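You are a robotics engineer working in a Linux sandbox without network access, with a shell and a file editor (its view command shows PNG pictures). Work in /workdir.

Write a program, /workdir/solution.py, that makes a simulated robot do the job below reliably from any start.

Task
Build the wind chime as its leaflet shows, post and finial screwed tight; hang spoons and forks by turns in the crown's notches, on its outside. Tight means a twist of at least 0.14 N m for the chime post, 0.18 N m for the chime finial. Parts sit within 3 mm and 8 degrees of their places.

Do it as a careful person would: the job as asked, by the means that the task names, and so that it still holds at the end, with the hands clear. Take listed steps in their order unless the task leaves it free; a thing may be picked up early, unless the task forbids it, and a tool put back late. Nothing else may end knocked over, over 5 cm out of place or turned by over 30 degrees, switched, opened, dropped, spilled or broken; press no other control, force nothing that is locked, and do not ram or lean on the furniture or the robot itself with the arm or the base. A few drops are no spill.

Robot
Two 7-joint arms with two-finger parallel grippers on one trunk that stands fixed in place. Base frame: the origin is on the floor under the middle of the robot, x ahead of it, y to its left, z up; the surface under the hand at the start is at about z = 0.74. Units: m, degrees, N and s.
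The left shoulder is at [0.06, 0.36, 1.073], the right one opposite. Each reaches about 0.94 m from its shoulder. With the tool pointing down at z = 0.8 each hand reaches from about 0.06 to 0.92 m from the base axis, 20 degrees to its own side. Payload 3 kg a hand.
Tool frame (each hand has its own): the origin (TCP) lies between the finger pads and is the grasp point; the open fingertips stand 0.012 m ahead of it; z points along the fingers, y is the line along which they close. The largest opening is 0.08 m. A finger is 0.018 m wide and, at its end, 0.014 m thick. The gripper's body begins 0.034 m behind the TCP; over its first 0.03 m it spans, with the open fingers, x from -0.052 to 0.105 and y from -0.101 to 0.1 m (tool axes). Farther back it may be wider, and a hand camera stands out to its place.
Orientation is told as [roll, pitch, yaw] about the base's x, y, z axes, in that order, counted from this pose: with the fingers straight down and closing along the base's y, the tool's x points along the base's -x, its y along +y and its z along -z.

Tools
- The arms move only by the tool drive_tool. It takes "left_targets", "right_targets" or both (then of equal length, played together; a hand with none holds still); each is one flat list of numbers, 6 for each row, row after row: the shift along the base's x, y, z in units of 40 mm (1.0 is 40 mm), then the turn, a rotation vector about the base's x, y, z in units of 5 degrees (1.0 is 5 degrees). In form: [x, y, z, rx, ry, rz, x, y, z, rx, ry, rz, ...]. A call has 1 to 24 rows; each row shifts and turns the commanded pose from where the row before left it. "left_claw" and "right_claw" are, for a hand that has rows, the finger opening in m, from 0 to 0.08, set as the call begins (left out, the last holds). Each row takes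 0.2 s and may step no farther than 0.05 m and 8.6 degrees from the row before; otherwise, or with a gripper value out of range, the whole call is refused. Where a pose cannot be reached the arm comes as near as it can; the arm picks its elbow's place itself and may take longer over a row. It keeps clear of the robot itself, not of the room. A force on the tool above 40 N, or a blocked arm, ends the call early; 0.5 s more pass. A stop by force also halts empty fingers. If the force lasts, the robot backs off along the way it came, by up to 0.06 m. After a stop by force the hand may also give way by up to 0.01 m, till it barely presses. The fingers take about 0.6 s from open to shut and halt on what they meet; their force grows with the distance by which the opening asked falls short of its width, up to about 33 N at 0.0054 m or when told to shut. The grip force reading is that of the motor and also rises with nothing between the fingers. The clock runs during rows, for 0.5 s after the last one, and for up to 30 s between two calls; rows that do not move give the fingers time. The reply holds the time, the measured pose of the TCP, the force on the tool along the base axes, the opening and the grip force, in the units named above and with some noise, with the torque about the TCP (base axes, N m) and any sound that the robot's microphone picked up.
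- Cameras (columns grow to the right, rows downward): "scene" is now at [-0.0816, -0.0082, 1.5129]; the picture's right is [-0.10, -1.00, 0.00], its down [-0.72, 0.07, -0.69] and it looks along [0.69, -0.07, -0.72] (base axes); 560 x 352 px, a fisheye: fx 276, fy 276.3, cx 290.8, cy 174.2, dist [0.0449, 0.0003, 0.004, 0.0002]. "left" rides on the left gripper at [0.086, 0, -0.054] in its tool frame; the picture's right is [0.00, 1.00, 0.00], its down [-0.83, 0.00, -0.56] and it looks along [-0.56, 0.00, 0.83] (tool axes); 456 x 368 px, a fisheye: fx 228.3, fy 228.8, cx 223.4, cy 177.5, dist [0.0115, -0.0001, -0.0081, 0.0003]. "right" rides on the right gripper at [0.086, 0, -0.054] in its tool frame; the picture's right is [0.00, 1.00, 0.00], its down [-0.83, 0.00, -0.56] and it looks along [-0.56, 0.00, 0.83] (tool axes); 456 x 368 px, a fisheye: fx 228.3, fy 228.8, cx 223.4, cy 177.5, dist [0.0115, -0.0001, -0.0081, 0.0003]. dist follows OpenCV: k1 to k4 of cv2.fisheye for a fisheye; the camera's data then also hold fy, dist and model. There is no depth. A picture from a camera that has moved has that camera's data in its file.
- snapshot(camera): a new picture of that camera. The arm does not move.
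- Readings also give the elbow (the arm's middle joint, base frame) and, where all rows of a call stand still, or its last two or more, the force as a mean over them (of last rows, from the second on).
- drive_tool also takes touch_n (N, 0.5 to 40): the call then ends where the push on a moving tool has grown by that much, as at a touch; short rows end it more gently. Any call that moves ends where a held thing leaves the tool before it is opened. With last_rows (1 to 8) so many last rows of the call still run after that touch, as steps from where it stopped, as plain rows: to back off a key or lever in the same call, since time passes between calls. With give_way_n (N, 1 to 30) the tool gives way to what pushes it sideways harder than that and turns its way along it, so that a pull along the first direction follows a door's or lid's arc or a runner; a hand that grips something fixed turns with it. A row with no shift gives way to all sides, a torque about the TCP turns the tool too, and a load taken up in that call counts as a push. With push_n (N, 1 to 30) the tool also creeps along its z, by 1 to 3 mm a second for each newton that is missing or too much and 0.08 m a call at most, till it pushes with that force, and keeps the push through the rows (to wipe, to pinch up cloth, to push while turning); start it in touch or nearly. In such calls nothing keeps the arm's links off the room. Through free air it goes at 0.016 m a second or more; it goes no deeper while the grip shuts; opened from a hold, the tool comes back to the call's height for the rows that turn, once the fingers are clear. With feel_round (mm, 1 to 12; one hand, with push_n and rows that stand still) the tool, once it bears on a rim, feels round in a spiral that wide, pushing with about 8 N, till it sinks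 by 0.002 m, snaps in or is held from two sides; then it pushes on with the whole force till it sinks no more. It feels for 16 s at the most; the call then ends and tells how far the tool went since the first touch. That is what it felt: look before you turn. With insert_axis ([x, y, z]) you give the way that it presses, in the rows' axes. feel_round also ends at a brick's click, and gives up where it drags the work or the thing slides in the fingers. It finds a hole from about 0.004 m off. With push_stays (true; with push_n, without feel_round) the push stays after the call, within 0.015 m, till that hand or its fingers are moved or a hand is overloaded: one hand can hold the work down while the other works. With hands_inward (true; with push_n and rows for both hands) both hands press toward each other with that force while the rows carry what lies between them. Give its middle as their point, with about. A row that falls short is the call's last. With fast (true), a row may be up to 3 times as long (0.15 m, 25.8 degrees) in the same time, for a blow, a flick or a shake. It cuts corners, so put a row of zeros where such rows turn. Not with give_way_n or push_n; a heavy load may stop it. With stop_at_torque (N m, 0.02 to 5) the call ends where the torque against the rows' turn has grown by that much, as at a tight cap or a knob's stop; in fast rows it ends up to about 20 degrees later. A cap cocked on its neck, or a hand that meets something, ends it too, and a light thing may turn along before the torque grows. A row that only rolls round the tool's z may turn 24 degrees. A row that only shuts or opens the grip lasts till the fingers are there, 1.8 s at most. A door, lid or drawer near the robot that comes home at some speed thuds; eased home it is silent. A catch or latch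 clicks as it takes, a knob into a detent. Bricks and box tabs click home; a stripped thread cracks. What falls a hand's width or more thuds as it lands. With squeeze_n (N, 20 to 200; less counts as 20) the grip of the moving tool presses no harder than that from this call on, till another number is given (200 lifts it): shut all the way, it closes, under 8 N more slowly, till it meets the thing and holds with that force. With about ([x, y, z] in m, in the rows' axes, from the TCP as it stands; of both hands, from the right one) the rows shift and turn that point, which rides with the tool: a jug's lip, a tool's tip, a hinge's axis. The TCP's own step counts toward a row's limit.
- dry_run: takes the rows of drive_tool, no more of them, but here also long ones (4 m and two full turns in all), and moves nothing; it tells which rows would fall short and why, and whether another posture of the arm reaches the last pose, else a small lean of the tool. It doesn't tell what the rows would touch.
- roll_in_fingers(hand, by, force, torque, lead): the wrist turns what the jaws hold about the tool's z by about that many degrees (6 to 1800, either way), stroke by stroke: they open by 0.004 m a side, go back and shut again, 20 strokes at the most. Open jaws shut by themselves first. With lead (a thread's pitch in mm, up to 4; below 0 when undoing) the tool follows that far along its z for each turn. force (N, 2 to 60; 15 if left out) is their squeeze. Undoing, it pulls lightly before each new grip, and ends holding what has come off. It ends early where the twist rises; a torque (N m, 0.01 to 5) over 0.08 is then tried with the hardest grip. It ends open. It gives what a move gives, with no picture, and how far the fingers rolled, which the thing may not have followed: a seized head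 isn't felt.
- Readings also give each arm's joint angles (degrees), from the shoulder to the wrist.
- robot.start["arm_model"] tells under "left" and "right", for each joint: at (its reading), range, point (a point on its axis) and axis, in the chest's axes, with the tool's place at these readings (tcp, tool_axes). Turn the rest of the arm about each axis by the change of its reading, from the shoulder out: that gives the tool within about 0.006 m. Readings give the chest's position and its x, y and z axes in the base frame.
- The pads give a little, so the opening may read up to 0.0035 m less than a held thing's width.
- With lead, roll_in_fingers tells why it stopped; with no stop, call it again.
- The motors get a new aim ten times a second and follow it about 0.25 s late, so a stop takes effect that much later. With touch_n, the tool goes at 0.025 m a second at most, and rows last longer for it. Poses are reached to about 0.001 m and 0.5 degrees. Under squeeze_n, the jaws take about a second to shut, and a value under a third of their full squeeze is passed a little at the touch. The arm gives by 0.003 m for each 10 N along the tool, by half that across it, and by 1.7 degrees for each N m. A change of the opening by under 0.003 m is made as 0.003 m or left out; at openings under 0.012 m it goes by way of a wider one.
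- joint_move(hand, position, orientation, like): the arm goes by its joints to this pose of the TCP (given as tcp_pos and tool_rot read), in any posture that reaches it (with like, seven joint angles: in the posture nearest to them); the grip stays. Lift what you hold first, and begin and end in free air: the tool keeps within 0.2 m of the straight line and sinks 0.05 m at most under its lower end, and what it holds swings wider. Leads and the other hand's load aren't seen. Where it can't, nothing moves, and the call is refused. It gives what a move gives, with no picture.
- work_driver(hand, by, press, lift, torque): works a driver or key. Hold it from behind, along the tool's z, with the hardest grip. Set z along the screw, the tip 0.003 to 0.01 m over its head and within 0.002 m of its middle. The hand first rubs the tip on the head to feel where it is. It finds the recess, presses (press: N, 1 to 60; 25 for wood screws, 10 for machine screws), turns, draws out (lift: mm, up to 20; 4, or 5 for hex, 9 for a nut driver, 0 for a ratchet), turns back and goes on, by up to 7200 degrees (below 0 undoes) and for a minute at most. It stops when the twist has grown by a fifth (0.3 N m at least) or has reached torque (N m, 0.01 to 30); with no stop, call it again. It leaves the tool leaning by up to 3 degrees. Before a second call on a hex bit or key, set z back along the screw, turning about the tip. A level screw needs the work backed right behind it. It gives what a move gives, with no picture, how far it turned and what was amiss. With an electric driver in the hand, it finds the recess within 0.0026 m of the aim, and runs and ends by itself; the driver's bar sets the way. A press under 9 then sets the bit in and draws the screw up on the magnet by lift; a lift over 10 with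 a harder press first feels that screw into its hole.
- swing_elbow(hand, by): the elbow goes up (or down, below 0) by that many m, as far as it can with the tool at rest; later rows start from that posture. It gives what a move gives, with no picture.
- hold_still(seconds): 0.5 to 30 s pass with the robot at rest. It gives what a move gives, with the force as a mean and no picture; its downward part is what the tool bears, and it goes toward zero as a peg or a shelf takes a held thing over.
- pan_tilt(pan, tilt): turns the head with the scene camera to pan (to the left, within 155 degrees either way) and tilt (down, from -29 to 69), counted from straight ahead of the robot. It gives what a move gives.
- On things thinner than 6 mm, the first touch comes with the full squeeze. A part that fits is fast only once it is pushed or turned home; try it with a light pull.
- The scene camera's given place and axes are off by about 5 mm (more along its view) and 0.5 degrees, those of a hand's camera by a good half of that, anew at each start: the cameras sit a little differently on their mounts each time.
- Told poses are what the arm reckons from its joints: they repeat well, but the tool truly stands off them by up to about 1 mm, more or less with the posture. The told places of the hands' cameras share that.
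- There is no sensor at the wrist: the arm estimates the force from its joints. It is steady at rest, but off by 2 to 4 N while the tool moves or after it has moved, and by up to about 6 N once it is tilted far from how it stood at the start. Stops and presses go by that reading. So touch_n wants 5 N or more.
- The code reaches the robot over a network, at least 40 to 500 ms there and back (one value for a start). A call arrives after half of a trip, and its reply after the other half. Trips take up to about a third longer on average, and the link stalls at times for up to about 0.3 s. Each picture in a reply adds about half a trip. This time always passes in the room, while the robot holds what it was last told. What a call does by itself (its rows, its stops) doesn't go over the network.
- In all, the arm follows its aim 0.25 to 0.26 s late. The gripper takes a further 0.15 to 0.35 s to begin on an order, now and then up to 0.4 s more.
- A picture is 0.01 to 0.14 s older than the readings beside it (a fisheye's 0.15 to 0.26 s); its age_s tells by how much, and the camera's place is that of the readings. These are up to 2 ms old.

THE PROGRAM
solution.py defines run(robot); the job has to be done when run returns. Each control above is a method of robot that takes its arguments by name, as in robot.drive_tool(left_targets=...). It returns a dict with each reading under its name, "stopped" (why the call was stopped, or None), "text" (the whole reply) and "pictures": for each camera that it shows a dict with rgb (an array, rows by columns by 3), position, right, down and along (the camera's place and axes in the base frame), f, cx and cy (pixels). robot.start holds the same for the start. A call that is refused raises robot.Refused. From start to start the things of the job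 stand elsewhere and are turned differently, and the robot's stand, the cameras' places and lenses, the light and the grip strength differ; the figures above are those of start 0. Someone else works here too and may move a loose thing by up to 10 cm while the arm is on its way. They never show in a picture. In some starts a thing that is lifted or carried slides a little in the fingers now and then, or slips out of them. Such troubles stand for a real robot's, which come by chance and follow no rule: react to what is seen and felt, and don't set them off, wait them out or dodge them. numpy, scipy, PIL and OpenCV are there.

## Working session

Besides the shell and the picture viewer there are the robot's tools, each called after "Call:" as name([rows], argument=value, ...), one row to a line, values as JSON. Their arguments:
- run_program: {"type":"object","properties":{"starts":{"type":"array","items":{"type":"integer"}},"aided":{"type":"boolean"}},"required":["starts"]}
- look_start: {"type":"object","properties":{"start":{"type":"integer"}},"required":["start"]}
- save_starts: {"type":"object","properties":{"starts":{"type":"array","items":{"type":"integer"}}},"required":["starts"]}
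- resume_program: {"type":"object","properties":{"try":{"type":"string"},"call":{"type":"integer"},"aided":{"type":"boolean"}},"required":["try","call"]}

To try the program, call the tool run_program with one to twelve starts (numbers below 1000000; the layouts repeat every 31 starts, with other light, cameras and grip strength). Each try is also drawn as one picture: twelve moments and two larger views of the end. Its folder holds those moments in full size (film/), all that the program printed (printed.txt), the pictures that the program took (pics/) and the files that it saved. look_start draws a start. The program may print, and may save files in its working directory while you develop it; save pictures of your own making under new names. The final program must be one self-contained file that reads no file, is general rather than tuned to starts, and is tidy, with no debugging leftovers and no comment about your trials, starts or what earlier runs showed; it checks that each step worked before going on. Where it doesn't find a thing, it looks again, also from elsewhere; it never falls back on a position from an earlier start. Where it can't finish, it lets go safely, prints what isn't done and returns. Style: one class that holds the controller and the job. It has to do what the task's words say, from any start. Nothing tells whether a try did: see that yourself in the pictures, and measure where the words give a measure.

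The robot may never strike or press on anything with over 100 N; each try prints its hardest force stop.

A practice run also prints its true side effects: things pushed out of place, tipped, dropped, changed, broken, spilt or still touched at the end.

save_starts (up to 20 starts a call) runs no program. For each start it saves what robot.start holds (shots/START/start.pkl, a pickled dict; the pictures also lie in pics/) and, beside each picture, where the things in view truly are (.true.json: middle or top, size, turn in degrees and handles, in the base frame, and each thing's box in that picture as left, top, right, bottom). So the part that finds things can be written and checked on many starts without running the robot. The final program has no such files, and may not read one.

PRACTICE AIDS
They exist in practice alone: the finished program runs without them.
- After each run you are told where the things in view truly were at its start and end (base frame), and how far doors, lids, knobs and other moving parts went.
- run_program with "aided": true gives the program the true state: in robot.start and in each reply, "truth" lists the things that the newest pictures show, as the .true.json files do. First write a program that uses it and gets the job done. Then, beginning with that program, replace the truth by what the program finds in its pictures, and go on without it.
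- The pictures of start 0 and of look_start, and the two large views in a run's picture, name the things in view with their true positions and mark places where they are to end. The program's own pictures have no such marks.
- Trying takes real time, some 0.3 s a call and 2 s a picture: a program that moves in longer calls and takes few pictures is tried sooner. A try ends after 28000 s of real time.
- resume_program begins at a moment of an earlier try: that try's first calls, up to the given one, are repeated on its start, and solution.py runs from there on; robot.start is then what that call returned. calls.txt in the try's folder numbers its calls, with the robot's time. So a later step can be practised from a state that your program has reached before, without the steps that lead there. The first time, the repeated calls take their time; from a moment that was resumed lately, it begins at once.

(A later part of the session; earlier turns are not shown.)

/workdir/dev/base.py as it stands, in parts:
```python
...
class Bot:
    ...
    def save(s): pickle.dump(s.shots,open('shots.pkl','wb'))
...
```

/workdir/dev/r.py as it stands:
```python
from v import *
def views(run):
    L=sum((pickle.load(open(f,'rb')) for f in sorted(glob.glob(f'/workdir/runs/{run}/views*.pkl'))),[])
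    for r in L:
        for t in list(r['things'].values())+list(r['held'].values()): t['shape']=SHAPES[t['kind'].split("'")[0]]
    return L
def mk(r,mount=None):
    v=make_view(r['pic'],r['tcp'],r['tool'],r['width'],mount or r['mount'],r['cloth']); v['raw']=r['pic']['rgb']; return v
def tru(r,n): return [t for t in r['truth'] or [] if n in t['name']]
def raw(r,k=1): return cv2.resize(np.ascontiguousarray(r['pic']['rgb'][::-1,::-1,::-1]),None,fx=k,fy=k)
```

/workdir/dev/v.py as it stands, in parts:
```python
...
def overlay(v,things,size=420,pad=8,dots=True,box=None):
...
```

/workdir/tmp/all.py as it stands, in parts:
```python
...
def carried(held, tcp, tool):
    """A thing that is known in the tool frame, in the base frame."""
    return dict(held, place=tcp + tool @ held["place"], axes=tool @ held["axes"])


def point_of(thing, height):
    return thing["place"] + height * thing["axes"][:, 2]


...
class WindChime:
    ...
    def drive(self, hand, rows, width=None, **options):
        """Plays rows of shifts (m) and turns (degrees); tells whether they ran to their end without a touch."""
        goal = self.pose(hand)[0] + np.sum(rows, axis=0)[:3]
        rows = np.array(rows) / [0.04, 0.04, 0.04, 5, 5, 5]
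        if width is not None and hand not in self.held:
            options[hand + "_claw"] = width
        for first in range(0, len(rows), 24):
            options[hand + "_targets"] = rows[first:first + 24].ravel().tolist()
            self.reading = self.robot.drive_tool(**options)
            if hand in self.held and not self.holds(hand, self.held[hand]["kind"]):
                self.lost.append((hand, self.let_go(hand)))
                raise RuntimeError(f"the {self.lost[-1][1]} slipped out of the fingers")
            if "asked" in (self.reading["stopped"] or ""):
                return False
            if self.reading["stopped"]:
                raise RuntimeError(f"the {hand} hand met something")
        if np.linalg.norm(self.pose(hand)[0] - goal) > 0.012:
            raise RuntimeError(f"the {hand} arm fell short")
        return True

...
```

View /workdir/tmp/a.png

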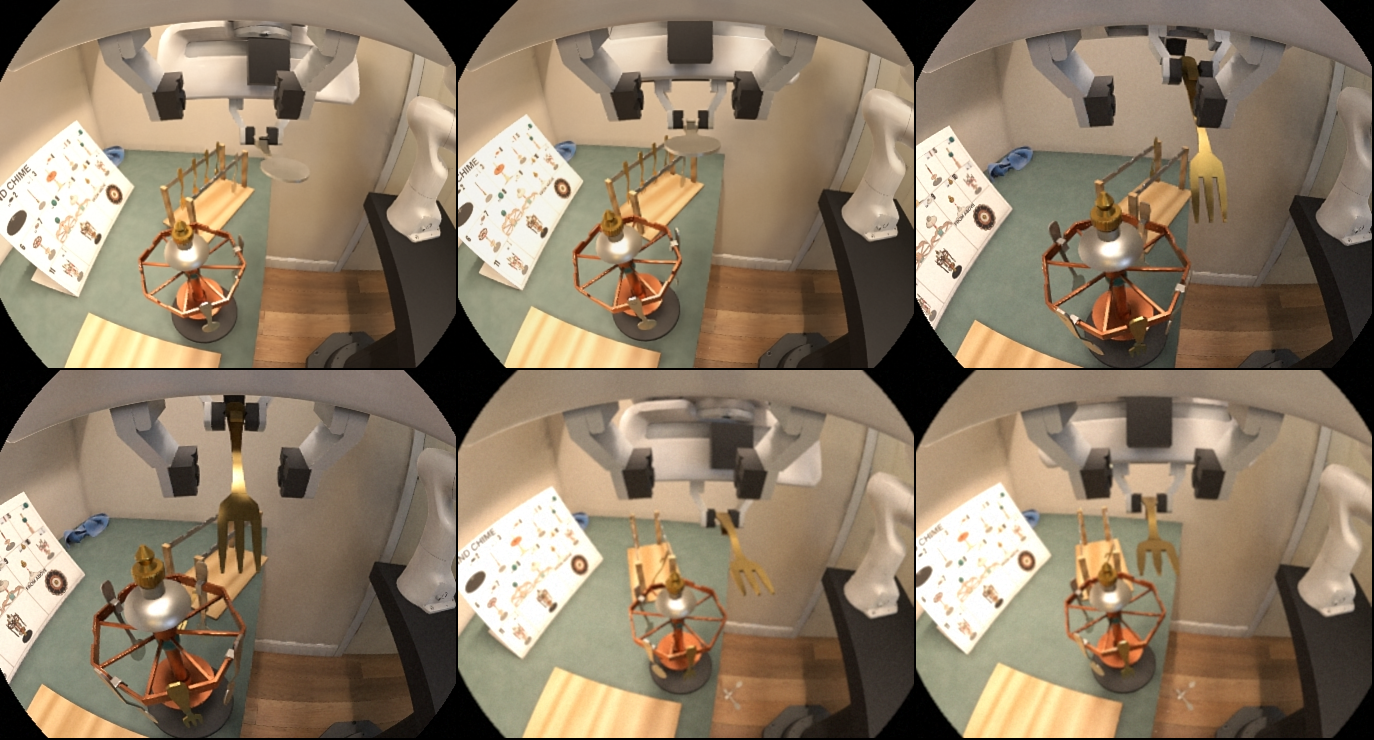

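Call:
run_program(starts=[73,74,75,76,77,78,79,80,81,82,83,84])

```text
start 73: the program ran to its end; ended at 1515 s after 734 calls; force stops 0; side effects: none; picture: runs/043_start73/film.png
truly, at the start (base frame, m): chime foot middle [0.725, -0.126, 0.757], turned 35.0 degrees; clapper disc middle [0.697, 0.261, 0.755], turned 91.0 degrees; copper tube middle [0.775, 0.215, 0.783], turned -90.0 degrees; chime bead middle [0.664, 0.131, 0.758], turned 113.0 degrees; copper crown middle [0.8, 0.09, 0.757], turned -90.0 degrees; chime bead middle [0.658, 0.175, 0.758], turned -154.0 degrees; chime dome middle [0.67, 0.065, 0.761], turned -90.0 degrees; chime spoon middle [0.628, -0.285, 0.831], turned -86.0 degrees; chime fork middle [0.71, -0.308, 0.831], turned -86.0 degrees; chime spoon middle [0.632, -0.339, 0.831], turned -86.0 degrees; chime fork middle [0.714, -0.362, 0.831], turned -86.0 degrees; chime spoon middle [0.635, -0.393, 0.831], turned -86.0 degrees; chime fork middle [0.717, -0.416, 0.831], turned -86.0 degrees; chime spoon middle [0.639, -0.447, 0.831], turned -86.0 degrees; chime fork middle [0.721, -0.47, 0.831], turned -86.0 degrees; chime post middle [0.845, 0.215, 0.864], turned -90.0 degrees
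truly, at the end (base frame, m): chime foot middle [0.655, -0.08, 0.757], turned 6.0 degrees; clapper disc middle [0.655, -0.079, 0.82], turned -3.0 degrees; copper tube middle [0.655, -0.08, 0.863], turned 171.0 degrees; chime bead middle [0.655, -0.08, 0.946], turned 125.0 degrees; copper crown middle [0.655, -0.08, 0.927], turned -109.0 degrees; chime bead middle [0.655, -0.08, 0.908], turned -158.0 degrees; chime dome middle [0.655, -0.08, 0.969], turned -56.0 degrees; chime spoon middle [0.631, -0.013, 0.889], turned -151.0 degrees; chime fork middle [0.678, -0.014, 0.884], turned 157.0 degrees; chime spoon middle [0.592, -0.111, 0.884], turned -66.0 degrees; chime fork middle [0.588, -0.057, 0.884], turned -109.0 degrees; chime spoon middle [0.686, -0.143, 0.884], turned 25.0 degrees; chime fork middle [0.633, -0.146, 0.884], turned -21.0 degrees; chime spoon middle [0.719, -0.049, 0.884], turned 116.0 degrees; chime fork middle [0.722, -0.103, 0.884], turned 69.0 degrees; chime post middle [0.655, -0.08, 0.878], turned -135.0 degrees

END cpu 54

start 74: the program ran to its end; ended at 1753 s after 818 calls; force stops 0; side effects: none; picture: runs/043_start74/film.png
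truly, at the start (base frame, m): chime foot middle [0.705, 0.035, 0.757], turned -13.0 degrees; clapper disc middle [0.597, 0.433, 0.753], turned -5.0 degrees; copper tube middle [0.775, 0.365, 0.783], turned -90.0 degrees; chime bead middle [0.691, 0.45, 0.75], turned 49.0 degrees; copper crown middle [0.8, 0.24, 0.757], turned -90.0 degrees; chime bead middle [0.567, 0.207, 0.75], turned -154.0 degrees; chime dome middle [0.642, 0.231, 0.761], turned 79.0 degrees; chime spoon middle [0.592, -0.148, 0.831], turned -66.0 degrees; chime fork middle [0.677, -0.14, 0.831], turned -66.0 degrees; chime spoon middle [0.615, -0.197, 0.831], turned -66.0 degrees; chime fork middle [0.699, -0.189, 0.831], turned -66.0 degrees; chime spoon middle [0.637, -0.246, 0.831], turned -66.0 degrees; chime fork middle [0.721, -0.239, 0.831], turned -66.0 degrees; chime spoon middle [0.659, -0.295, 0.831], turned -66.0 degrees; chime fork middle [0.744, -0.288, 0.831], turned -66.0 degrees; chime post middle [0.845, 0.365, 0.864], turned -90.0 degrees
truly, at the end (base frame, m): chime foot middle [0.595, 0.048, 0.757], turned -54.0 degrees; clapper disc middle [0.595, 0.048, 0.82], turned -172.0 degrees; copper tube middle [0.595, 0.048, 0.863], turned -171.0 degrees; chime bead middle [0.595, 0.048, 0.946], turned -31.0 degrees; copper crown middle [0.595, 0.049, 0.927], turned -99.0 degrees; chime bead middle [0.595, 0.048, 0.908], turned 152.0 degrees; chime dome middle [0.595, 0.048, 0.969], turned 60.0 degrees; chime spoon middle [0.525, 0.059, 0.884], turned -99.0 degrees; chime fork middle [0.553, 0.105, 0.884], turned -144.0 degrees; chime spoon middle [0.585, -0.021, 0.884], turned -10.0 degrees; chime fork middle [0.538, 0.007, 0.884], turned -53.0 degrees; chime spoon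 middle [0.664, 0.038, 0.884], turned 81.0 degrees; chime fork middle [0.637, -0.008, 0.884], turned 37.0 degrees; chime spoon middle [0.606, 0.118, 0.884], turned 171.0 degrees; chime fork middle [0.652, 0.09, 0.884], turned 122.0 degrees; chime post middle [0.595, 0.048, 0.878], turned -166.0 degrees

END cpu 56

start 75: the program ran to its end; ended at 3273 s after 1657 calls; force stops 0; side effects: none; picture: runs/043_start75/film.png
truly, at the start (base frame, m): chime foot middle [0.819, 0.028, 0.757], turned -3.0 degrees; clapper disc middle [0.585, 0.427, 0.753], turned 60.0 degrees; copper tube middle [0.775, 0.365, 0.783], turned -90.0 degrees; chime bead middle [0.699, 0.327, 0.758], turned -49.0 degrees; copper crown middle [0.8, 0.24, 0.757], turned -90.0 degrees; chime bead middle [0.718, 0.462, 0.75], turned -161.0 degrees; chime dome middle [0.67, 0.215, 0.761], turned -90.0 degrees; chime spoon middle [0.63, -0.141, 0.831], turned -76.0 degrees; chime fork middle [0.714, -0.15, 0.831], turned -76.0 degrees; chime spoon middle [0.643, -0.194, 0.831], turned -76.0 degrees; chime fork middle [0.727, -0.202, 0.831], turned -76.0 degrees; chime spoon middle [0.655, -0.246, 0.831], turned -76.0 degrees; chime fork middle [0.74, -0.255, 0.831], turned -76.0 degrees; chime spoon middle [0.668, -0.299, 0.831], turned -76.0 degrees; chime fork middle [0.752, -0.307, 0.831], turned -76.0 degrees; chime post middle [0.845, 0.365, 0.864], turned -90.0 degrees
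truly, at the end (base frame, m): chime foot middle [0.588, 0.057, 0.757], turned -41.0 degrees; clapper disc middle [0.589, 0.057, 0.82], turned 8.0 degrees; copper tube middle [0.589, 0.057, 0.863], turned 158.0 degrees; chime bead middle [0.588, 0.058, 0.946], turned -78.0 degrees; copper crown middle [0.588, 0.057, 0.927], turned -99.0 degrees; chime bead middle [0.588, 0.057, 0.908], turned 143.0 degrees; chime dome middle [0.589, 0.057, 0.969], turned -39.0 degrees; chime spoon middle [0.518, 0.068, 0.884], turned -98.0 degrees; chime fork middle [0.546, 0.114, 0.884], turned -143.0 degrees; chime spoon middle [0.579, -0.01, 0.884], turned -9.0 degrees; chime fork middle [0.532, 0.015, 0.884], turned -51.0 degrees; chime spoon middle [0.658, 0.047, 0.884], turned 81.0 degrees; chime fork middle [0.629, 0.001, 0.884], turned 43.0 degrees; chime spoon middle [0.598, 0.127, 0.884], turned 175.0 degrees; chime fork middle [0.636, -0.036, 0.751], turned -13.0 degrees; chime post middle [0.588, 0.057, 0.878], turned -166.0 degrees
Trouble: the post does not go on
Trouble: the post does not go on
Trouble: the post does not go on
Trouble: the spoon 2 does not hook on
Trouble: the spoon 2 does not hook on
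Trouble: the fork 4 is out of reach
Trouble: the fork 4 is out of reach
Trouble: the fork 4 is out of reach
Trouble: the fork 4 is out of reach
Trouble: the fork 4 is out of reach
Trouble: the fork 4 is out of reach
Not done: hang fork 4, take the hand clear

END cpu 87

start 76: the program ran to its end; ended at 1716 s after 869 calls; force stops 0; side effects: none; picture: runs/043_start76/film.png
truly, at the start (base frame, m): chime foot middle [0.79, -0.039, 0.757], turned -53.0 degrees; clapper disc middle [0.672, 0.359, 0.756], turned 123.0 degrees; copper tube middle [0.82, 0.325, 0.783], turned -90.0 degrees; chime bead middle [0.736, 0.234, 0.758], turned 164.0 degrees; copper crown middle [0.844, 0.2, 0.757], turned -90.0 degrees; chime bead middle [0.639, 0.2, 0.758], turned -157.0 degrees; chime dome middle [0.714, 0.175, 0.761], turned -90.0 degrees; chime spoon middle [0.744, -0.204, 0.831], turned -83.0 degrees; chime fork middle [0.827, -0.222, 0.831], turned -83.0 degrees; chime spoon middle [0.75, -0.257, 0.831], turned -83.0 degrees; chime fork middle [0.833, -0.276, 0.831], turned -83.0 degrees; chime spoon middle [0.756, -0.311, 0.831], turned -83.0 degrees; chime fork middle [0.839, -0.33, 0.831], turned -83.0 degrees; chime spoon middle [0.763, -0.365, 0.831], turned -83.0 degrees; chime fork middle [0.845, -0.383, 0.831], turned -83.0 degrees; chime post middle [0.89, 0.324, 0.864], turned -90.0 degrees
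truly, at the end (base frame, m): chime foot middle [0.645, -0.031, 0.757], turned -69.0 degrees; clapper disc middle [0.645, -0.031, 0.82], turned 3.0 degrees; copper tube middle [0.645, -0.032, 0.863], turned 179.0 degrees; chime bead middle [0.645, -0.031, 0.908], turned 101.0 degrees; copper crown middle [0.645, -0.031, 0.927], turned -103.0 degrees; chime bead middle [0.645, -0.031, 0.946], turned -108.0 degrees; chime dome middle [0.645, -0.031, 0.969], turned -102.0 degrees; chime spoon middle [0.608, 0.028, 0.884], turned -148.0 degrees; chime fork middle [0.661, 0.038, 0.884], turned 167.0 degrees; chime spoon middle [0.585, -0.068, 0.884], turned -58.0 degrees; chime fork middle [0.577, -0.015, 0.884], turned -103.0 degrees; chime spoon middle [0.683, -0.09, 0.884], turned 32.0 degrees; chime fork middle [0.629, -0.099, 0.884], turned -12.0 degrees; chime spoon middle [0.705, 0.006, 0.884], turned 122.0 degrees; chime fork middle [0.714, -0.047, 0.884], turned 77.0 degrees; chime post middle [0.645, -0.031, 0.878], turned -129.0 degrees

END cpu 57

start 77: the program ran to its end; ended at 2083 s after 915 calls; force stops 0; side effects: none; picture: runs/043_start77/film.png
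truly, at the start (base frame, m): chime foot middle [0.748, -0.039, 0.757], turned -99.0 degrees; clapper disc middle [0.586, 0.338, 0.756], turned 179.0 degrees; copper tube middle [0.771, 0.308, 0.783], turned -89.0 degrees; chime bead middle [0.693, 0.313, 0.758], turned 97.0 degrees; copper crown middle [0.797, 0.183, 0.757], turned -89.0 degrees; chime bead middle [0.579, 0.265, 0.758], turned 130.0 degrees; chime dome middle [0.674, 0.212, 0.761], turned -158.0 degrees; chime spoon middle [0.678, -0.187, 0.831], turned -113.0 degrees; chime fork middle [0.741, -0.244, 0.831], turned -113.0 degrees; chime spoon middle [0.657, -0.237, 0.831], turned -113.0 degrees; chime fork middle [0.72, -0.294, 0.831], turned -113.0 degrees; chime spoon middle [0.636, -0.287, 0.831], turned -113.0 degrees; chime fork middle [0.699, -0.344, 0.831], turned -113.0 degrees; chime spoon middle [0.615, -0.337, 0.831], turned -113.0 degrees; chime fork middle [0.678, -0.394, 0.831], turned -113.0 degrees; chime post middle [0.841, 0.309, 0.864], turned -89.0 degrees
truly, at the end (base frame, m): chime foot middle [0.604, 0.016, 0.757], turned -152.0 degrees; clapper disc middle [0.605, 0.016, 0.82], turned 51.0 degrees; copper tube middle [0.605, 0.016, 0.863], turned -174.0 degrees; chime bead middle [0.605, 0.015, 0.908], turned 138.0 degrees; copper crown middle [0.604, 0.015, 0.927], turned -101.0 degrees; chime bead middle [0.605, 0.016, 0.946], turned -180.0 degrees; chime dome middle [0.605, 0.015, 0.969], turned -147.0 degrees; chime spoon middle [0.536, 0.029, 0.884], turned -101.0 degrees; chime fork middle [0.565, 0.073, 0.884], turned -145.0 degrees; chime spoon middle [0.591, -0.053, 0.884], turned -11.0 degrees; chime fork middle [0.547, -0.023, 0.884], turned -56.0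 degrees; chime spoon middle [0.673, 0.002, 0.884], turned 79.0 degrees; chime fork middle [0.643, -0.043, 0.884], turned 34.0 degrees; chime spoon middle [0.617, 0.085, 0.884], turned 170.0 degrees; chime fork middle [0.663, 0.054, 0.884], turned 123.0 degrees; chime post middle [0.604, 0.016, 0.878], turned -169.0 degrees

END cpu 57

start 78: the program ran to its end; ended at 2055 s after 895 calls; force stops 0; side effects: none; picture: runs/043_start78/film.png
truly, at the start (base frame, m): chime foot middle [0.758, -0.068, 0.757], turned -77.0 degrees; clapper disc middle [0.64, 0.245, 0.756], turned -90.0 degrees; copper tube middle [0.775, 0.265, 0.783], turned -90.0 degrees; chime bead middle [0.568, 0.306, 0.75], turned -124.0 degrees; copper crown middle [0.8, 0.14, 0.757], turned -90.0 degrees; chime bead middle [0.717, 0.359, 0.75], turned -32.0 degrees; chime dome middle [0.659, 0.128, 0.761], turned -123.0 degrees; chime spoon middle [0.656, -0.261, 0.831], turned -90.0 degrees; chime fork middle [0.736, -0.289, 0.831], turned -90.0 degrees; chime spoon middle [0.656, -0.315, 0.831], turned -90.0 degrees; chime fork middle [0.737, -0.343, 0.831], turned -90.0 degrees; chime spoon middle [0.657, -0.369, 0.831], turned -90.0 degrees; chime fork middle [0.737, -0.397, 0.831], turned -90.0 degrees; chime spoon middle [0.657, -0.423, 0.831], turned -90.0 degrees; chime fork middle [0.737, -0.451, 0.831], turned -90.0 degrees; chime post middle [0.845, 0.265, 0.864], turned -90.0 degrees
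truly, at the end (base frame, m): chime foot middle [0.601, -0.031, 0.757], turned -78.0 degrees; clapper disc middle [0.601, -0.03, 0.82], turned -179.0 degrees; copper tube middle [0.601, -0.03, 0.863], turned 170.0 degrees; chime bead middle [0.601, -0.031, 0.946], turned -141.0 degrees; copper crown middle [0.602, -0.03, 0.927], turned -107.0 degrees; chime bead middle [0.601, -0.03, 0.908], turned -30.0 degrees; chime dome middle [0.602, -0.031, 0.969], turned -110.0 degrees; chime spoon middle [0.534, -0.01, 0.884], turned -107.0 degrees; chime fork middle [0.568, 0.031, 0.884], turned -152.0 degrees; chime spoon middle [0.582, -0.098, 0.884], turned -16.0 degrees; chime fork middle [0.541, -0.064, 0.884], turned -62.0 degrees; chime spoon middle [0.67, -0.05, 0.884], turned 74.0 degrees; chime fork middle [0.636, -0.092, 0.884], turned 29.0 degrees; chime spoon middle [0.622, 0.036, 0.884], turned 163.0 degrees; chime fork middle [0.664, 0.003, 0.884], turned 118.0 degrees; chime post middle [0.601, -0.031, 0.878], turned -124.0 degrees

END cpu 53

start 79: the program ran to its end; ended at 1756 s after 913 calls; force stops 0; side effects: none; picture: runs/043_start79/film.png
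truly, at the start (base frame, m): chime foot middle [0.783, -0.143, 0.757], turned 177.0 degrees; clapper disc middle [0.64, 0.195, 0.756], turned -90.0 degrees; copper tube middle [0.775, 0.215, 0.783], turned -90.0 degrees; chime bead middle [0.69, 0.304, 0.75], turned 152.0 degrees; copper crown middle [0.8, 0.09, 0.757], turned -90.0 degrees; chime bead middle [0.635, 0.124, 0.758], turned 12.0 degrees; chime dome middle [0.67, 0.065, 0.761], turned -90.0 degrees; chime spoon middle [0.749, -0.281, 0.831], turned -114.0 degrees; chime fork middle [0.811, -0.339, 0.831], turned -114.0 degrees; chime spoon middle [0.727, -0.33, 0.831], turned -114.0 degrees; chime fork middle [0.789, -0.389, 0.831], turned -114.0 degrees; chime spoon middle [0.705, -0.38, 0.831], turned -114.0 degrees; chime fork middle [0.767, -0.438, 0.831], turned -114.0 degrees; chime spoon middle [0.683, -0.429, 0.831], turned -114.0 degrees; chime fork middle [0.744, -0.487, 0.831], turned -114.0 degrees; chime post middle [0.845, 0.215, 0.864], turned -90.0 degrees
truly, at the end (base frame, m): chime foot middle [0.61, -0.082, 0.757], turned -170.0 degrees; clapper disc middle [0.61, -0.083, 0.82], turned 179.0 degrees; copper tube middle [0.61, -0.082, 0.863], turned -179.0 degrees; chime bead middle [0.61, -0.082, 0.908], turned 170.0 degrees; copper crown middle [0.609, -0.082, 0.927], turned -108.0 degrees; chime bead middle [0.61, -0.082, 0.946], turned -7.0 degrees; chime dome middle [0.61, -0.082, 0.969], turned -45.0 degrees; chime spoon middle [0.577, -0.02, 0.884], turned -153.0 degrees; chime fork middle [0.8, -0.226, 0.745], turned 58.0 degrees; chime spoon middle [0.548, -0.113, 0.884], turned -62.0 degrees; chime fork middle [0.789, -0.389, 0.831], turned -114.0 degrees; chime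 spoon middle [0.642, -0.144, 0.884], turned 27.0 degrees; chime fork middle [0.767, -0.438, 0.831], turned -114.0 degrees; chime spoon middle [0.671, -0.051, 0.884], turned 118.0 degrees; chime fork middle [0.744, -0.487, 0.831], turned -114.0 degrees; chime post middle [0.61, -0.082, 0.878], turned -121.0 degrees
Trouble: the fork 1 is out of reach
Trouble: the fork 1 is out of reach
Trouble: the fork 1 is out of reach
Trouble: the fork 1 is out of reach
Trouble: the fork 1 is out of reach
Trouble: the fork 1 is out of reach
Not done: hang fork 1, hang fork 2, hang fork 3, hang fork 4, take the hand clear

END cpu 57

start 80: the program ran to its end; ended at 2184 s after 924 calls; force stops 0; side effects: none; picture: runs/043_start80/film.png
truly, at the start (base frame, m): chime foot middle [0.837, 0.034, 0.757], turned 157.0 degrees; clapper disc middle [0.717, 0.474, 0.748], turned 70.0 degrees; copper tube middle [0.775, 0.365, 0.783], turned -90.0 degrees; chime bead middle [0.629, 0.309, 0.758], turned 27.0 degrees; copper crown middle [0.8, 0.24, 0.757], turned -90.0 degrees; chime bead middle [0.533, 0.363, 0.75], turned 39.0 degrees; chime dome middle [0.67, 0.215, 0.761], turned -90.0 degrees; chime spoon middle [0.713, -0.134, 0.831], turned -102.0 degrees; chime fork middle [0.785, -0.178, 0.831], turned -102.0 degrees; chime spoon middle [0.701, -0.186, 0.831], turned -102.0 degrees; chime fork middle [0.774, -0.231, 0.831], turned -102.0 degrees; chime spoon middle [0.69, -0.239, 0.831], turned -102.0 degrees; chime fork middle [0.762, -0.284, 0.831], turned -102.0 degrees; chime spoon middle [0.678, -0.292, 0.831], turned -102.0 degrees; chime fork middle [0.751, -0.336, 0.831], turned -102.0 degrees; chime post middle [0.845, 0.365, 0.864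], turned -90.0 degrees
truly, at the end (base frame, m): chime foot middle [0.598, 0.046, 0.757], turned 135.0 degrees; clapper disc middle [0.599, 0.046, 0.82], turned -39.0 degrees; copper tube middle [0.598, 0.046, 0.863], turned 168.0 degrees; chime bead middle [0.598, 0.046, 0.946], turned -2.0 degrees; copper crown middle [0.598, 0.046, 0.927], turned -100.0 degrees; chime bead middle [0.598, 0.046, 0.908], turned 5.0 degrees; chime dome middle [0.598, 0.046, 0.969], turned -55.0 degrees; chime spoon middle [0.529, 0.059, 0.884], turned -100.0 degrees; chime fork middle [0.559, 0.104, 0.884], turned -143.0 degrees; chime spoon middle [0.587, -0.022, 0.884], turned -9.0 degrees; chime fork middle [0.542, 0.006, 0.884], turned -54.0 degrees; chime spoon middle [0.668, 0.034, 0.884], turned 80.0 degrees; chime fork middle [0.639, -0.011, 0.884], turned 35.0 degrees; chime spoon middle [0.609, 0.116, 0.884], turned 170.0 degrees; chime fork middle [0.654, 0.085, 0.884], turned 124.0 degrees; chime post middle [0.598, 0.046, 0.878], turned -153.0 degrees

END cpu 57

start 81: the program ran to its end; ended at 2041 s after 1149 calls; force stops 0; side effects: none; picture: runs/043_start81/film.png
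truly, at the start (base frame, m): chime foot middle [0.747, -0.058, 0.757], turned -17.0 degrees; clapper disc middle [0.653, 0.247, 0.756], turned 94.0 degrees; copper tube middle [0.825, 0.265, 0.783], turned -90.0 degrees; chime bead middle [0.634, 0.34, 0.75], turned -108.0 degrees; copper crown middle [0.85, 0.14, 0.757], turned -90.0 degrees; chime bead middle [0.704, 0.354, 0.75], turned 124.0 degrees; chime dome middle [0.72, 0.115, 0.761], turned -90.0 degrees; chime spoon middle [0.793, -0.241, 0.831], turned -97.0 degrees; chime fork middle [0.869, -0.279, 0.831], turned -97.0 degrees; chime spoon middle [0.787, -0.295, 0.831], turned -97.0 degrees; chime fork middle [0.862, -0.333, 0.831], turned -97.0 degrees; chime spoon middle [0.78, -0.349, 0.831], turned -97.0 degrees; chime fork middle [0.856, -0.386, 0.831], turned -97.0 degrees; chime spoon middle [0.773, -0.402, 0.831], turned -97.0 degrees; chime fork middle [0.849, -0.44, 0.831], turned -97.0 degrees; chime post middle [0.895, 0.265, 0.864], turned -90.0 degrees
truly, at the end (base frame, m): chime foot middle [0.652, -0.053, 0.757], turned -58.0 degrees; clapper disc middle [0.652, -0.052, 0.82], turned 3.0 degrees; copper tube middle [0.652, -0.053, 0.863], turned 177.0 degrees; chime bead middle [0.652, -0.053, 0.946], turned -94.0 degrees; copper crown middle [0.652, -0.053, 0.927], turned -104.0 degrees; chime bead middle [0.652, -0.053, 0.908], turned 139.0 degrees; chime dome middle [0.652, -0.053, 0.969], turned -105.0 degrees; chime spoon middle [0.616, 0.005, 0.884], turned -148.0 degrees; chime fork middle [0.669, 0.015, 0.884], turned 166.0 degrees; chime spoon middle [0.594, -0.088, 0.884], turned -59.0 degrees; chime fork middle [0.584, -0.037, 0.884], turned -104.0 degrees; chime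 spoon middle [0.687, -0.113, 0.884], turned 30.0 degrees; chime fork middle [0.636, -0.121, 0.884], turned -13.0 degrees; chime spoon middle [0.711, -0.017, 0.884], turned 121.0 degrees; chime fork middle [0.721, -0.069, 0.884], turned 76.0 degrees; chime post middle [0.652, -0.053, 0.878], turned -150.0 degrees

END cpu 63

start 82: the program ran to its end; ended at 1748 s after 850 calls; force stops 0; side effects: none; picture: runs/043_start82/film.png
truly, at the start (base frame, m): chime foot middle [0.838, -0.066, 0.757], turned 5.0 degrees; clapper disc middle [0.571, 0.137, 0.755], turned 27.0 degrees; copper tube middle [0.775, 0.265, 0.783], turned -90.0 degrees; chime bead middle [0.721, 0.285, 0.758], turned -62.0 degrees; copper crown middle [0.8, 0.14, 0.757], turned -90.0 degrees; chime bead middle [0.635, 0.353, 0.75], turned 54.0 degrees; chime dome middle [0.706, 0.36, 0.753], turned 163.0 degrees; chime spoon middle [0.626, -0.209, 0.831], turned -80.0 degrees; chime fork middle [0.71, -0.223, 0.831], turned -80.0 degrees; chime spoon middle [0.635, -0.263, 0.831], turned -80.0 degrees; chime fork middle [0.719, -0.276, 0.831], turned -80.0 degrees; chime spoon middle [0.645, -0.316, 0.831], turned -80.0 degrees; chime fork middle [0.728, -0.329, 0.831], turned -80.0 degrees; chime spoon middle [0.654, -0.369, 0.831], turned -80.0 degrees; chime fork middle [0.738, -0.383, 0.831], turned -80.0 degrees; chime post middle [0.845, 0.265, 0.864], turned -90.0 degrees
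truly, at the end (base frame, m): chime foot middle [0.645, -0.02, 0.757], turned -3.0 degrees; clapper disc middle [0.646, -0.02, 0.82], turned 4.0 degrees; copper tube middle [0.645, -0.021, 0.863], turned 170.0 degrees; chime bead middle [0.646, -0.021, 0.908], turned -14.0 degrees; copper crown middle [0.645, -0.021, 0.927], turned -102.0 degrees; chime bead middle [0.645, -0.021, 0.946], turned -38.0 degrees; chime dome middle [0.645, -0.021, 0.969], turned 122.0 degrees; chime spoon middle [0.606, 0.038, 0.884], turned -147.0 degrees; chime fork middle [0.66, 0.048, 0.884], turned 169.0 degrees; chime spoon middle [0.587, -0.06, 0.884], turned -57.0 degrees; chime fork middle [0.577, -0.006, 0.884], turned -102.0 degrees; chime spoon middle [0.684, -0.079, 0.884], turned 34.0 degrees; chime fork middle [0.631, -0.089, 0.884], turned -12.0 degrees; chime spoon middle [0.705, 0.018, 0.884], turned 121.0 degrees; chime fork middle [0.714, -0.036, 0.884], turned 78.0 degrees; chime post middle [0.645, -0.02, 0.878], turned -136.0 degrees

END cpu 58

start 83: the program ran to its end; ended at 1824 s after 952 calls; force stops 0; side effects: none; picture: runs/043_start83/film.png
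truly, at the start (base frame, m): chime foot middle [0.733, -0.013, 0.757], turned -10.0 degrees; clapper disc middle [0.595, 0.344, 0.756], turned -75.0 degrees; copper tube middle [0.766, 0.331, 0.783], turned -82.0 degrees; chime bead middle [0.681, 0.319, 0.758], turned -171.0 degrees; copper crown middle [0.809, 0.211, 0.757], turned -82.0 degrees; chime bead middle [0.63, 0.273, 0.758], turned 91.0 degrees; chime dome middle [0.666, 0.19, 0.761], turned -154.0 degrees; chime spoon middle [0.69, -0.144, 0.831], turned -91.0 degrees; chime fork middle [0.77, -0.173, 0.831], turned -91.0 degrees; chime spoon middle [0.689, -0.198, 0.831], turned -91.0 degrees; chime fork middle [0.769, -0.227, 0.831], turned -91.0 degrees; chime spoon middle [0.688, -0.252, 0.831], turned -91.0 degrees; chime fork middle [0.768, -0.281, 0.831], turned -91.0 degrees; chime spoon middle [0.688, -0.306, 0.831], turned -91.0 degrees; chime fork middle [0.767, -0.335, 0.831], turned -91.0 degrees; chime post middle [0.836, 0.341, 0.864], turned -82.0 degrees
truly, at the end (base frame, m): chime foot middle [0.594, 0.013, 0.757], turned -31.0 degrees; clapper disc middle [0.594, 0.013, 0.82], turned -176.0 degrees; copper tube middle [0.594, 0.013, 0.863], turned 176.0 degrees; chime bead middle [0.594, 0.013, 0.908], turned 87.0 degrees; copper crown middle [0.594, 0.013, 0.927], turned -103.0 degrees; chime bead middle [0.594, 0.013, 0.946], turned 62.0 degrees; chime dome middle [0.594, 0.013, 0.969], turned -179.0 degrees; chime spoon middle [0.526, 0.029, 0.884], turned -104.0 degrees; chime fork middle [0.556, 0.073, 0.884], turned -148.0 degrees; chime spoon middle [0.577, -0.055, 0.884], turned -13.0 degrees; chime fork middle [0.536, -0.023, 0.884], turned -59.0 degrees; chime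 spoon middle [0.662, -0.003, 0.884], turned 77.0 degrees; chime fork middle [0.631, -0.047, 0.884], turned 32.0 degrees; chime spoon middle [0.61, 0.081, 0.884], turned 167.0 degrees; chime fork middle [0.654, 0.051, 0.884], turned 122.0 degrees; chime post middle [0.594, 0.013, 0.878], turned -130.0 degrees

END cpu 57

start 84: the program ran to its end; ended at 2367 s after 1121 calls; force stops 0; side effects: none; picture: runs/043_start84/film.png
truly, at the start (base frame, m): chime foot middle [0.752, -0.071, 0.757], turned -12.0 degrees; clapper disc middle [0.601, 0.369, 0.748], turned 161.0 degrees; copper tube middle [0.773, 0.259, 0.783], turned -87.0 degrees; chime bead middle [0.693, 0.347, 0.75], turned -13.0 degrees; copper crown middle [0.804, 0.135, 0.757], turned -87.0 degrees; chime bead middle [0.664, 0.275, 0.758], turned -31.0 degrees; chime dome middle [0.675, 0.104, 0.761], turned -87.0 degrees; chime spoon middle [0.688, -0.299, 0.831], turned -73.0 degrees; chime fork middle [0.772, -0.303, 0.831], turned -73.0 degrees; chime spoon middle [0.703, -0.351, 0.831], turned -73.0 degrees; chime fork middle [0.788, -0.355, 0.831], turned -73.0 degrees; chime spoon middle [0.719, -0.402, 0.831], turned -73.0 degrees; chime fork middle [0.804, -0.406, 0.831], turned -73.0 degrees; chime spoon middle [0.734, -0.454, 0.831], turned -73.0 degrees; chime fork middle [0.819, -0.458, 0.831], turned -73.0 degrees; chime post middle [0.843, 0.262, 0.864], turned -87.0 degrees
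truly, at the end (base frame, m): chime foot middle [0.604, -0.055, 0.757], turned -42.0 degrees; clapper disc middle [0.604, -0.054, 0.82], turned 45.0 degrees; copper tube middle [0.604, -0.055, 0.863], turned -179.0 degrees; chime bead middle [0.603, -0.055, 0.908], turned 0.0 degrees; copper crown middle [0.604, -0.055, 0.927], turned -107.0 degrees; chime bead middle [0.604, -0.054, 0.946], turned 18.0 degrees; chime dome middle [0.604, -0.054, 0.969], turned -17.0 degrees; chime spoon middle [0.537, -0.035, 0.884], turned -107.0 degrees; chime fork middle [0.772, -0.303, 0.831], turned -73.0 degrees; chime spoon middle [0.584, -0.121, 0.884], turned -17.0 degrees; chime fork middle [0.788, -0.355, 0.831], turned -73.0 degrees; chime spoon middle [0.697, -0.388, 0.815], turned -72.0 degrees; chime fork middle [0.804, -0.406, 0.831], turned -73.0 degrees; chime spoon middle [0.734, -0.454, 0.831], turned -73.0 degrees; chime fork middle [0.819, -0.458, 0.831], turned -73.0 degrees; chime post middle [0.604, -0.055, 0.878], turned -157.0 degrees
Trouble: the spoon 3 is not to be found
Trouble: the spoon 3 is not to be found
Trouble: the spoon 3 is not to be found
Trouble: the spoon 3 is not to be found
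Trouble: the spoon 3 is not to be found
Trouble: the spoon 3 is not to be found
Not done: hang spoon 3, hang spoon 4, hang fork 1, hang fork 2, hang fork 3, hang fork 4, take the hand clear

END cpu 228
```

```bash
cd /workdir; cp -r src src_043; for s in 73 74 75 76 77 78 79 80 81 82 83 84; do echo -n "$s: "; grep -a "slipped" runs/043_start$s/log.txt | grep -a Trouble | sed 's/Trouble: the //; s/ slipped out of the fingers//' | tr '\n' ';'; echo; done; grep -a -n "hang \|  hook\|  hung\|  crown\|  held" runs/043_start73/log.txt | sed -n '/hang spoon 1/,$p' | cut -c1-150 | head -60
```

```text
73: 
74: 
75: finial;fork 4;
76: 
77: 
78: 
79: finial;fork 1;
80: 
81: tube;dome;
82: 
83: 
84: dome;spoon 3;
821:#459 hang spoon 1
852:  crown [ 0.6546 -0.078   0.9174] 26.5 0.58
855:  crown [ 0.6553 -0.0786  0.917 ] 26.9 0.58
859:  held [-0.3  1.2  1.5] [-10.7  -4.8  -4.3] 0.31
865:  hook [ 0.1532  0.3852 -0.7275]
871:  hung [0.     4.1883 2.0913] [-0.0127  0.0252  0.9996] 0.59
872:#491 hang spoon 2
902:  crown [ 0.6543 -0.0791  0.917 ] 26.5 0.61
905:  crown [ 0.6543 -0.079   0.9171] 26.4 0.6
909:  held [-0.1  0.2 -0. ] [-0.2 -0.4 -0.9] 0.48
912:  hook [ 0.3587 -0.1506 -0.5108]
918:  hung [ 0.     -0.4746 -2.2251] [-0.001   0.0049  1.    ] 0.57
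919:#519 hang spoon 3
951:  crown [ 0.6546 -0.0811  0.9175] 26.8 0.55
954:  crown [ 0.6547 -0.0802  0.9171] 26.6 0.57
958:  held [-0.2 -0.1  0.9] [ 0.  -0.4 -0.5] 0.57
964:  hook [-0.1402  0.4817 -1.0461]
970:  hung [ 0.      0.5232 -3.0861] [-0.0033 -0.0092  1.    ] 0.65
971:#552 hang spoon 4
1005:  crown [ 0.657  -0.0785  0.9178] 26.3 0.51
1008:  crown [ 0.6565 -0.0793  0.9173] 26.5 0.48
1012:  held [ 0.2 -0.1  0.1] [ 0.7  0.1 -1.4] 0.6
1018:  hook [-0.1357  0.5728 -0.7276]
1024:  hung [-0.      0.2647 -3.0667] [0.0165 0.01   0.9998] 0.67
1025:#587 hang fork 1
1070:  crown [ 0.6558 -0.0788  0.9168] 25.9 0.5
1073:  crown [ 0.656  -0.0792  0.9171] 26.2 0.48
1077:  held [ 0.  -0.   1.2] [ 0.4 -0.2 -1.3] 0.57
1083:  hook [ 0.4666  0.0761 -0.7693]
1089:  hung [-0.      0.3207 -2.8122] [0.0062 0.0064 1.    ] 0.64
1090:#632 hang fork 2
1128:  crown [ 0.6553 -0.0787  0.917 ] 26.5 0.53
1131:  crown [ 0.6542 -0.0788  0.9177] 26.4 0.51
1135:  held [ 0.1  0.2 -0.2] [-0.2  0.  -1.6] 0.55
1138:  hook [ 0.2651 -0.2132 -0.637 ]
1144:  hung [-0.     -0.2616 -1.6106] [-0.011   0.0023  0.9999] 0.56
1145:#667 hang fork 3
1178:  crown [ 0.6535 -0.0802  0.9175] 26.7 0.56
1181:  crown [ 0.6545 -0.0795  0.917 ] 26.8 0.52
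1185:  held [-0.2  0.1 -0.1] [-0.4 -0.3 -1.5] 0.5
1191:  hook [-0.5712  0.3734 -0.7181]
1197:  hung [ 0.      0.1494 -3.0376] [-0.0077 -0.0085  0.9999] 0.55
1198:#701 hang fork 4
1229:  crown [ 0.6552 -0.0801  0.9169] 26.3 0.49
1232:  crown [ 0.6554 -0.0799  0.917 ] 26.1 0.45
1236:  held [-0.1 -0.2  0. ] [ 0.1 -0.6 -2. ] 0.55
1239:  hook [ 0.0307  0.4785 -0.3478]
1245:  hung [-0.      0.7635 -2.4077] [ 0.0172 -0.0062  0.9998] 0.62
```

```bash
cd /workdir && sed -n 821,871p runs/043_start73/log.txt | cut -c1-170 | grep -v "^ *#" | head -50; cat dev/t81.py; grep -a -h "  hung" runs/0{34,36,43}_*/log.txt | sed 's/[][]/ /g' | awk '{y=$3; z=$4; if (y<0) y=-y; ky=int(y*2)/2; kz=int(z+10)-10; Y[ky]++; Z[kz]++} END{for(k in Y) print "y",k,Y[k]; for(k in Z) print "z",k,Z[k]}' | sort -k1,1 -k2,2n | tr '\n' ';'
```

```text
      .460 drive r t1053 [0.623, -0.287, 1.0265] [0.2, 0.1, 3.7] F [0.9, 0.9, 0.5] Tz -0.09 w 0.08 0.0 q -3 6 11 118 -1 56 4
      .461 drive r t1054 [0.6231, -0.2864, 0.9666] [-0.3, 0.2, 3.8] F [1.2, -0.3, -0.5] Tz 0.09 w 0.08 0.1 q -3 11 11 121 -3 48 6
      view 102
  close spoon 1 [ 0.623  -0.2856  0.8974] [0.006 0.003 1.   ] 0.63
      .463 drive r t1056 [0.6227, -0.2857, 0.9218] [0.0, -0.2, 4.4] F [0.7, -0.6, 0.2] Tz -0.09 w 0.0298 0.1 q -3 15 10 123 -4 42 6
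      view 103
  close spoon 1 [ 0.6252 -0.2854  0.8947] [0.018 0.004 1.   ] 0.63
      .465 drive r t1059 [0.6251, -0.2862, 0.8896] [0.0, -0.2, 3.8] F [-0.9, -0.7, 4.1] Tz -0.04 w 0.0298 0.0 q -2 19 10 123 -5 38 7
      view 104
  close spoon 1 [ 0.6249 -0.2853  0.8958] [0.02  0.004 1.   ] 0.61
      .467 drive r t1060 [0.6246, -0.2852, 0.8895] [0.0, -0.3, 3.8] F [1.8, -1.8, 4.4] Tz -0.03 w 0.0298 0.1 q -2 19 10 123 -5 38 7
      .468 drive r t1062 [0.6247, -0.2853, 0.8896] [0.0, 0.0, 3.8] F [0.5, -2.1, 4.5] Tz 0.0 w 0.0143 23.4 q -2 19 10 123 -5 38 7
      .469 drive r t1064 [0.6246, -0.2848, 0.9045] [0.0, 0.0, 3.9] F [0.7, 0.1, 0.4] Tz -0.03 w 0.0143 22.8 q -2 17 10 123 -4 40 7
      .470 drive r t1066 [0.6025, -0.2865, 0.905] [0.0, 0.0, 3.8] F [0.5, 0.0, 1.2] Tz 0.0 w 0.0143 23.1 q -2 14 10 128 -4 39 6
      .471 drive r t1067 [0.6026, -0.2859, 0.945] [0.0, 0.0, 3.8] F [1.7, 0.0, -1.2] Tz -0.09 w 0.0143 22.9 q -3 10 10 126 -2 44 6
      .472 drive r t1069 [0.5985, -0.2232, 0.9448] [0.0, 0.0, 3.8] F [1.4, -0.8, 0.0] Tz -0.15 w 0.0143 23.4 q 2 11 13 125 -3 44 13
      .473 drive r t1071 [0.5983, -0.2235, 0.9727] [0.0, 0.0, 3.8] F [0.8, -0.3, -0.7] Tz -0.21 w 0.0143 23.0 q 1 8 13 124 -2 48 12
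      .474 drive r t1075 [0.6156, -0.1809, 0.9721] [0.2, -1.1, 68.6] F [-0.2, -0.3, 1.1] Tz -0.05 w 0.0143 22.9 q -1 13 20 118 -4 49 -48
      .475 drive r t1078 [0.566, -0.1435, 0.9727] [-0.2, -1.3, 35.9] F [1.7, -0.8, 0.6] Tz -0.16 w 0.0143 23.3 q 4 7 19 126 -3 46 -10
      .476 drive r t1080 [0.5449, -0.0843, 0.9722] [0.0, -1.2, 2.1] F [1.2, -0.2, 0.6] Tz -0.14 w 0.0143 22.9 q 11 9 19 124 -5 47 31
      .477 drive r t1083 [0.5606, -0.0242, 0.9727] [0.1, -1.1, -30.4] F [0.3, -1.3, 0.7] Tz -0.06 w 0.0143 23.3 q 18 16 17 114 -7 51 69
      .478 drive r t1086 [0.605, 0.0185, 0.9722] [0.0, -1.3, -63.1] F [-0.6, 0.0, 1.0] Tz -0.17 w 0.0143 23.1 q 23 26 14 98 -9 57 104
      .479 drive r t1087 [0.5825, -0.0018, 0.9723] [0.0, -1.3, -63.7] F [0.4, 0.8, -0.2] Tz -0.14 w 0.0143 22.6 q 22 21 14 106 -8 54 103
      view 105
  crown [ 0.6546 -0.078   0.9174] 26.5 0.58
      .481 drive r t1089 [0.6118, 0.0071, 0.9684] [0.2, -0.9, -63.2] F [0.0, -0.2, 0.6] Tz -0.19 w 0.0143 22.8 q 22 26 13 98 -8 56 102
      view 106
  crown [ 0.6553 -0.0786  0.917 ] 26.9 0.58
      view 107
  held [-0.3  1.2  1.5] [-10.7  -4.8  -4.3] 0.31
      .484 drive r t1092 [0.6222, -0.0121, 0.9661] [-0.1, -1.3, -63.2] F [-0.1, 1.0, -0.1] Tz -0.05 w 0.0143 23.5 q 21 26 13 99 -8 56 100
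      .485 drive r t1093 [0.622, -0.0119, 0.9672] [-0.1, -1.3, -63.2] F [0.2, 0.7, -0.3] Tz -0.05 w 0.0143 22.9 q 21 26 13 99 -8 56 100
      .486 drive r t1094 [0.621, -0.0115, 0.9661] [-0.1, -1.3, -63.2] F [0.1, 0.7, 0.3] Tz 0.03 w 0.0143 23.4 q 21 26 13 99 -8 56 100
      .487 drive r t1095 [0.6219, -0.0117, 0.9659] [-0.1, -1.3, -63.2] F [0.4, 0.4, 0.6] Tz -0.01 w 0.0143 23.1 q 21 26 13 99 -8 56 100
      .488 drive r t1098 [0.622, -0.012, 0.9466] [-0.1, -1.3, -63.2] F [1.7, 0.3, 1.4] Tz -0.08 w 0.0143 23.3 q 21 28 12 100 -9 54 100
  hook [ 0.1532  0.3852 -0.7275]
      .489 drive r t1100 [0.622, -0.012, 0.9466] [-0.1, -1.3, -63.2] F [1.2, 0.8, 1.7] Tz -0.07 w 0.0282 0.1 q 21 28 12 100 -9 54 100
      .490 drive r t1102 [0.6171, -0.003, 0.9766] [-0.1, -1.3, -63.2] F [1.4, 0.1, 0.7] Tz -0.16 w 0.0282 0.1 q 22 26 13 98 -8 57 101
      view 108
  hung [0.     4.1883 2.0913] [-0.0127  0.0252  0.9996] 0.59
from r import *
L=views(sys.argv[1]); ks=[int(a) for a in sys.argv[2:]]
save([raw(L[k]) for k in ks],3)
y 0 192;y 0.5 59;y 1 8;y 1.5 1;y 2 5;y 2.5 8;y 3 2;y 4 2;z -4 6;z -3 23;z -2 72;z -1 79;z 0 46;z 1 28;z 2 4;z 3 4;z 4 6;z 5 2;z 6 1;z 7 3;z 9 1;z 14 1;z 15 1;
```

```bash
cd /workdir/dev && cat > t90.py <<'E'
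from r import *
L=views('043_start73')
ims=[]
for k in (104,105,107,108):
    r=L[k]; v=mk(r); 
    if k==104: t=r['things']['spoon 1']
    elif k==108: t=r['things']['spoon 1']
    else: t=carried(r['held']['right'],r['tcp'],r['tool'])
    ims.append(overlay(v,[t],size=400,dots=True,box=(point_of(t,-.04),75)))
r=L[114]; v=mk(r); t=carried(r['held']['right'],r['tcp'],r['tool']); ims.append(overlay(v,[t],size=400,box=(point_of(t,-.04),75)))
r=L[107]; v=mk(r); t=carried(r['held']['right'],r['tcp'],r['tool']); ims.append(overlay(v,[t],size=400,dots=False,box=(point_of(t,-.04),75)))
save(ims,3)
E
python t90.py
```

```text
(no output)
```

View /workdir/tmp/a.png

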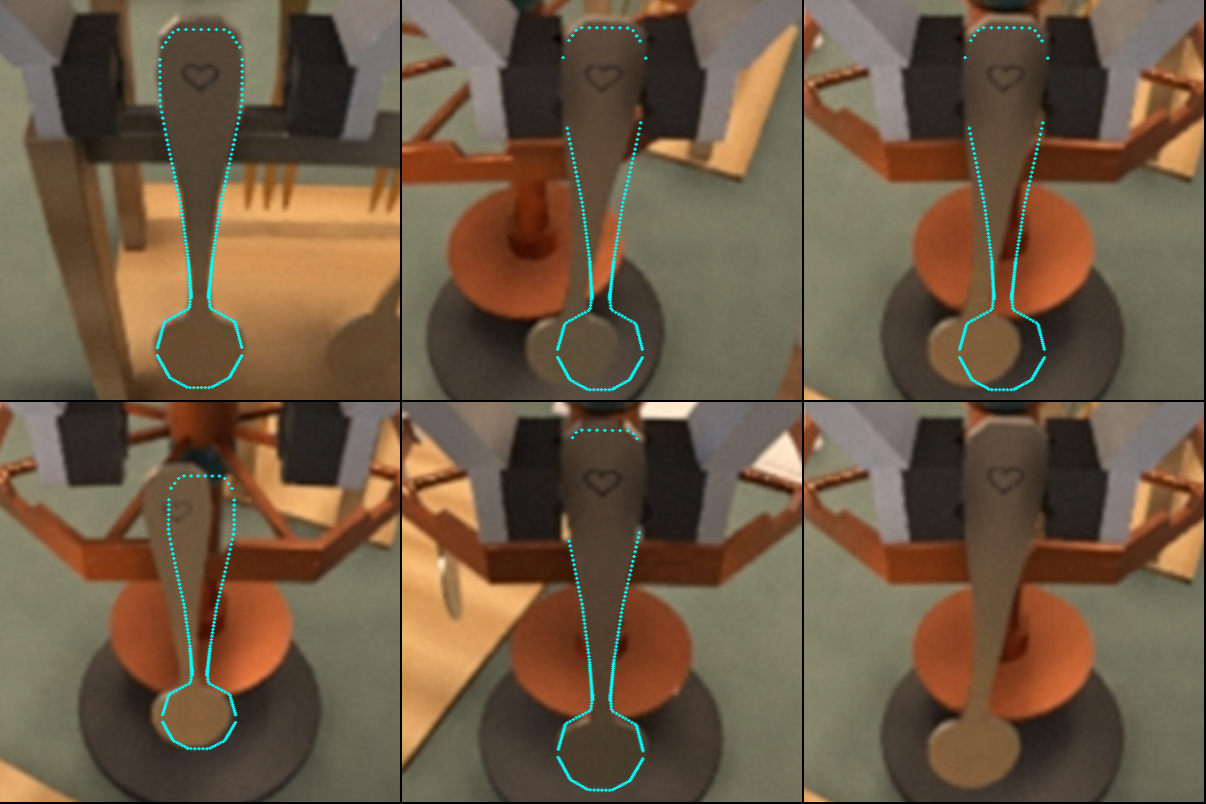

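```bash
cd /workdir && for f in runs/0{30,34,36,43}_*/log.txt; do grep -a "^#.* hang \|  hung\|  held\|  hook \|Trouble" $f | awk -v f=${f:5:11} '/ hang /{n=$3" "$4} /held/{h=$0} /hook \[/{k=$0} /hung/{s=$0; gsub(/[][]/," ",s); split(s,a," "); y=a[3]<0?-a[3]:a[3]; if ((y>1.5||a[4]>2.5)&&a[8]>0.42) {gsub(/ +/," ",h); printf "%s %s y%.1f z%.1f s%.2f |%s\n", f,n,a[3],a[4],a[8],h}}'; done | cut -c1-130; grep -a -h -A0 "  held" runs/0{34,36,43}_*/log.txt | awk '{print ($NF<0.36?"low":"ok")}' | sort | uniq -c
```

```text
030_start18 fork 2 y-2.5 z-0.6 s0.58 | held [0. 0.3 0.1] [-0.3 -0.7 -1.1] 0.61
034_start34 spoon 3 y0.1 z4.4 s0.66 | held [ 0. -0. 1.4] [-0.3 0.2 0.3] 0.58
034_start37 fork 1 y-4.2 z1.0 s0.64 | held [ 0.1 -0.3 0.4] [ 2.7 -0.4 0.7] 0.57
036_start52 fork 3 y-1.6 z-1.4 s0.63 | held [0.3 0.1 3.1] [-0.4 0.7 0.6] 0.36
036_start55 spoon 3 y-0.1 z3.9 s0.66 | held [-0.5 -0.2 0.3] [-0.1 0.1 -1. ] 0.58
043_start73 spoon 1 y4.2 z2.1 s0.59 | held [-0.3 1.2 1.5] [-10.7 -4.8 -4.3] 0.31
043_start83 spoon 3 y0.5 z3.7 s0.69 | held [ 0.1 -0.2 -0.1] [0.7 1.1 0.1] 0.61
    819 low
    814 ok
```

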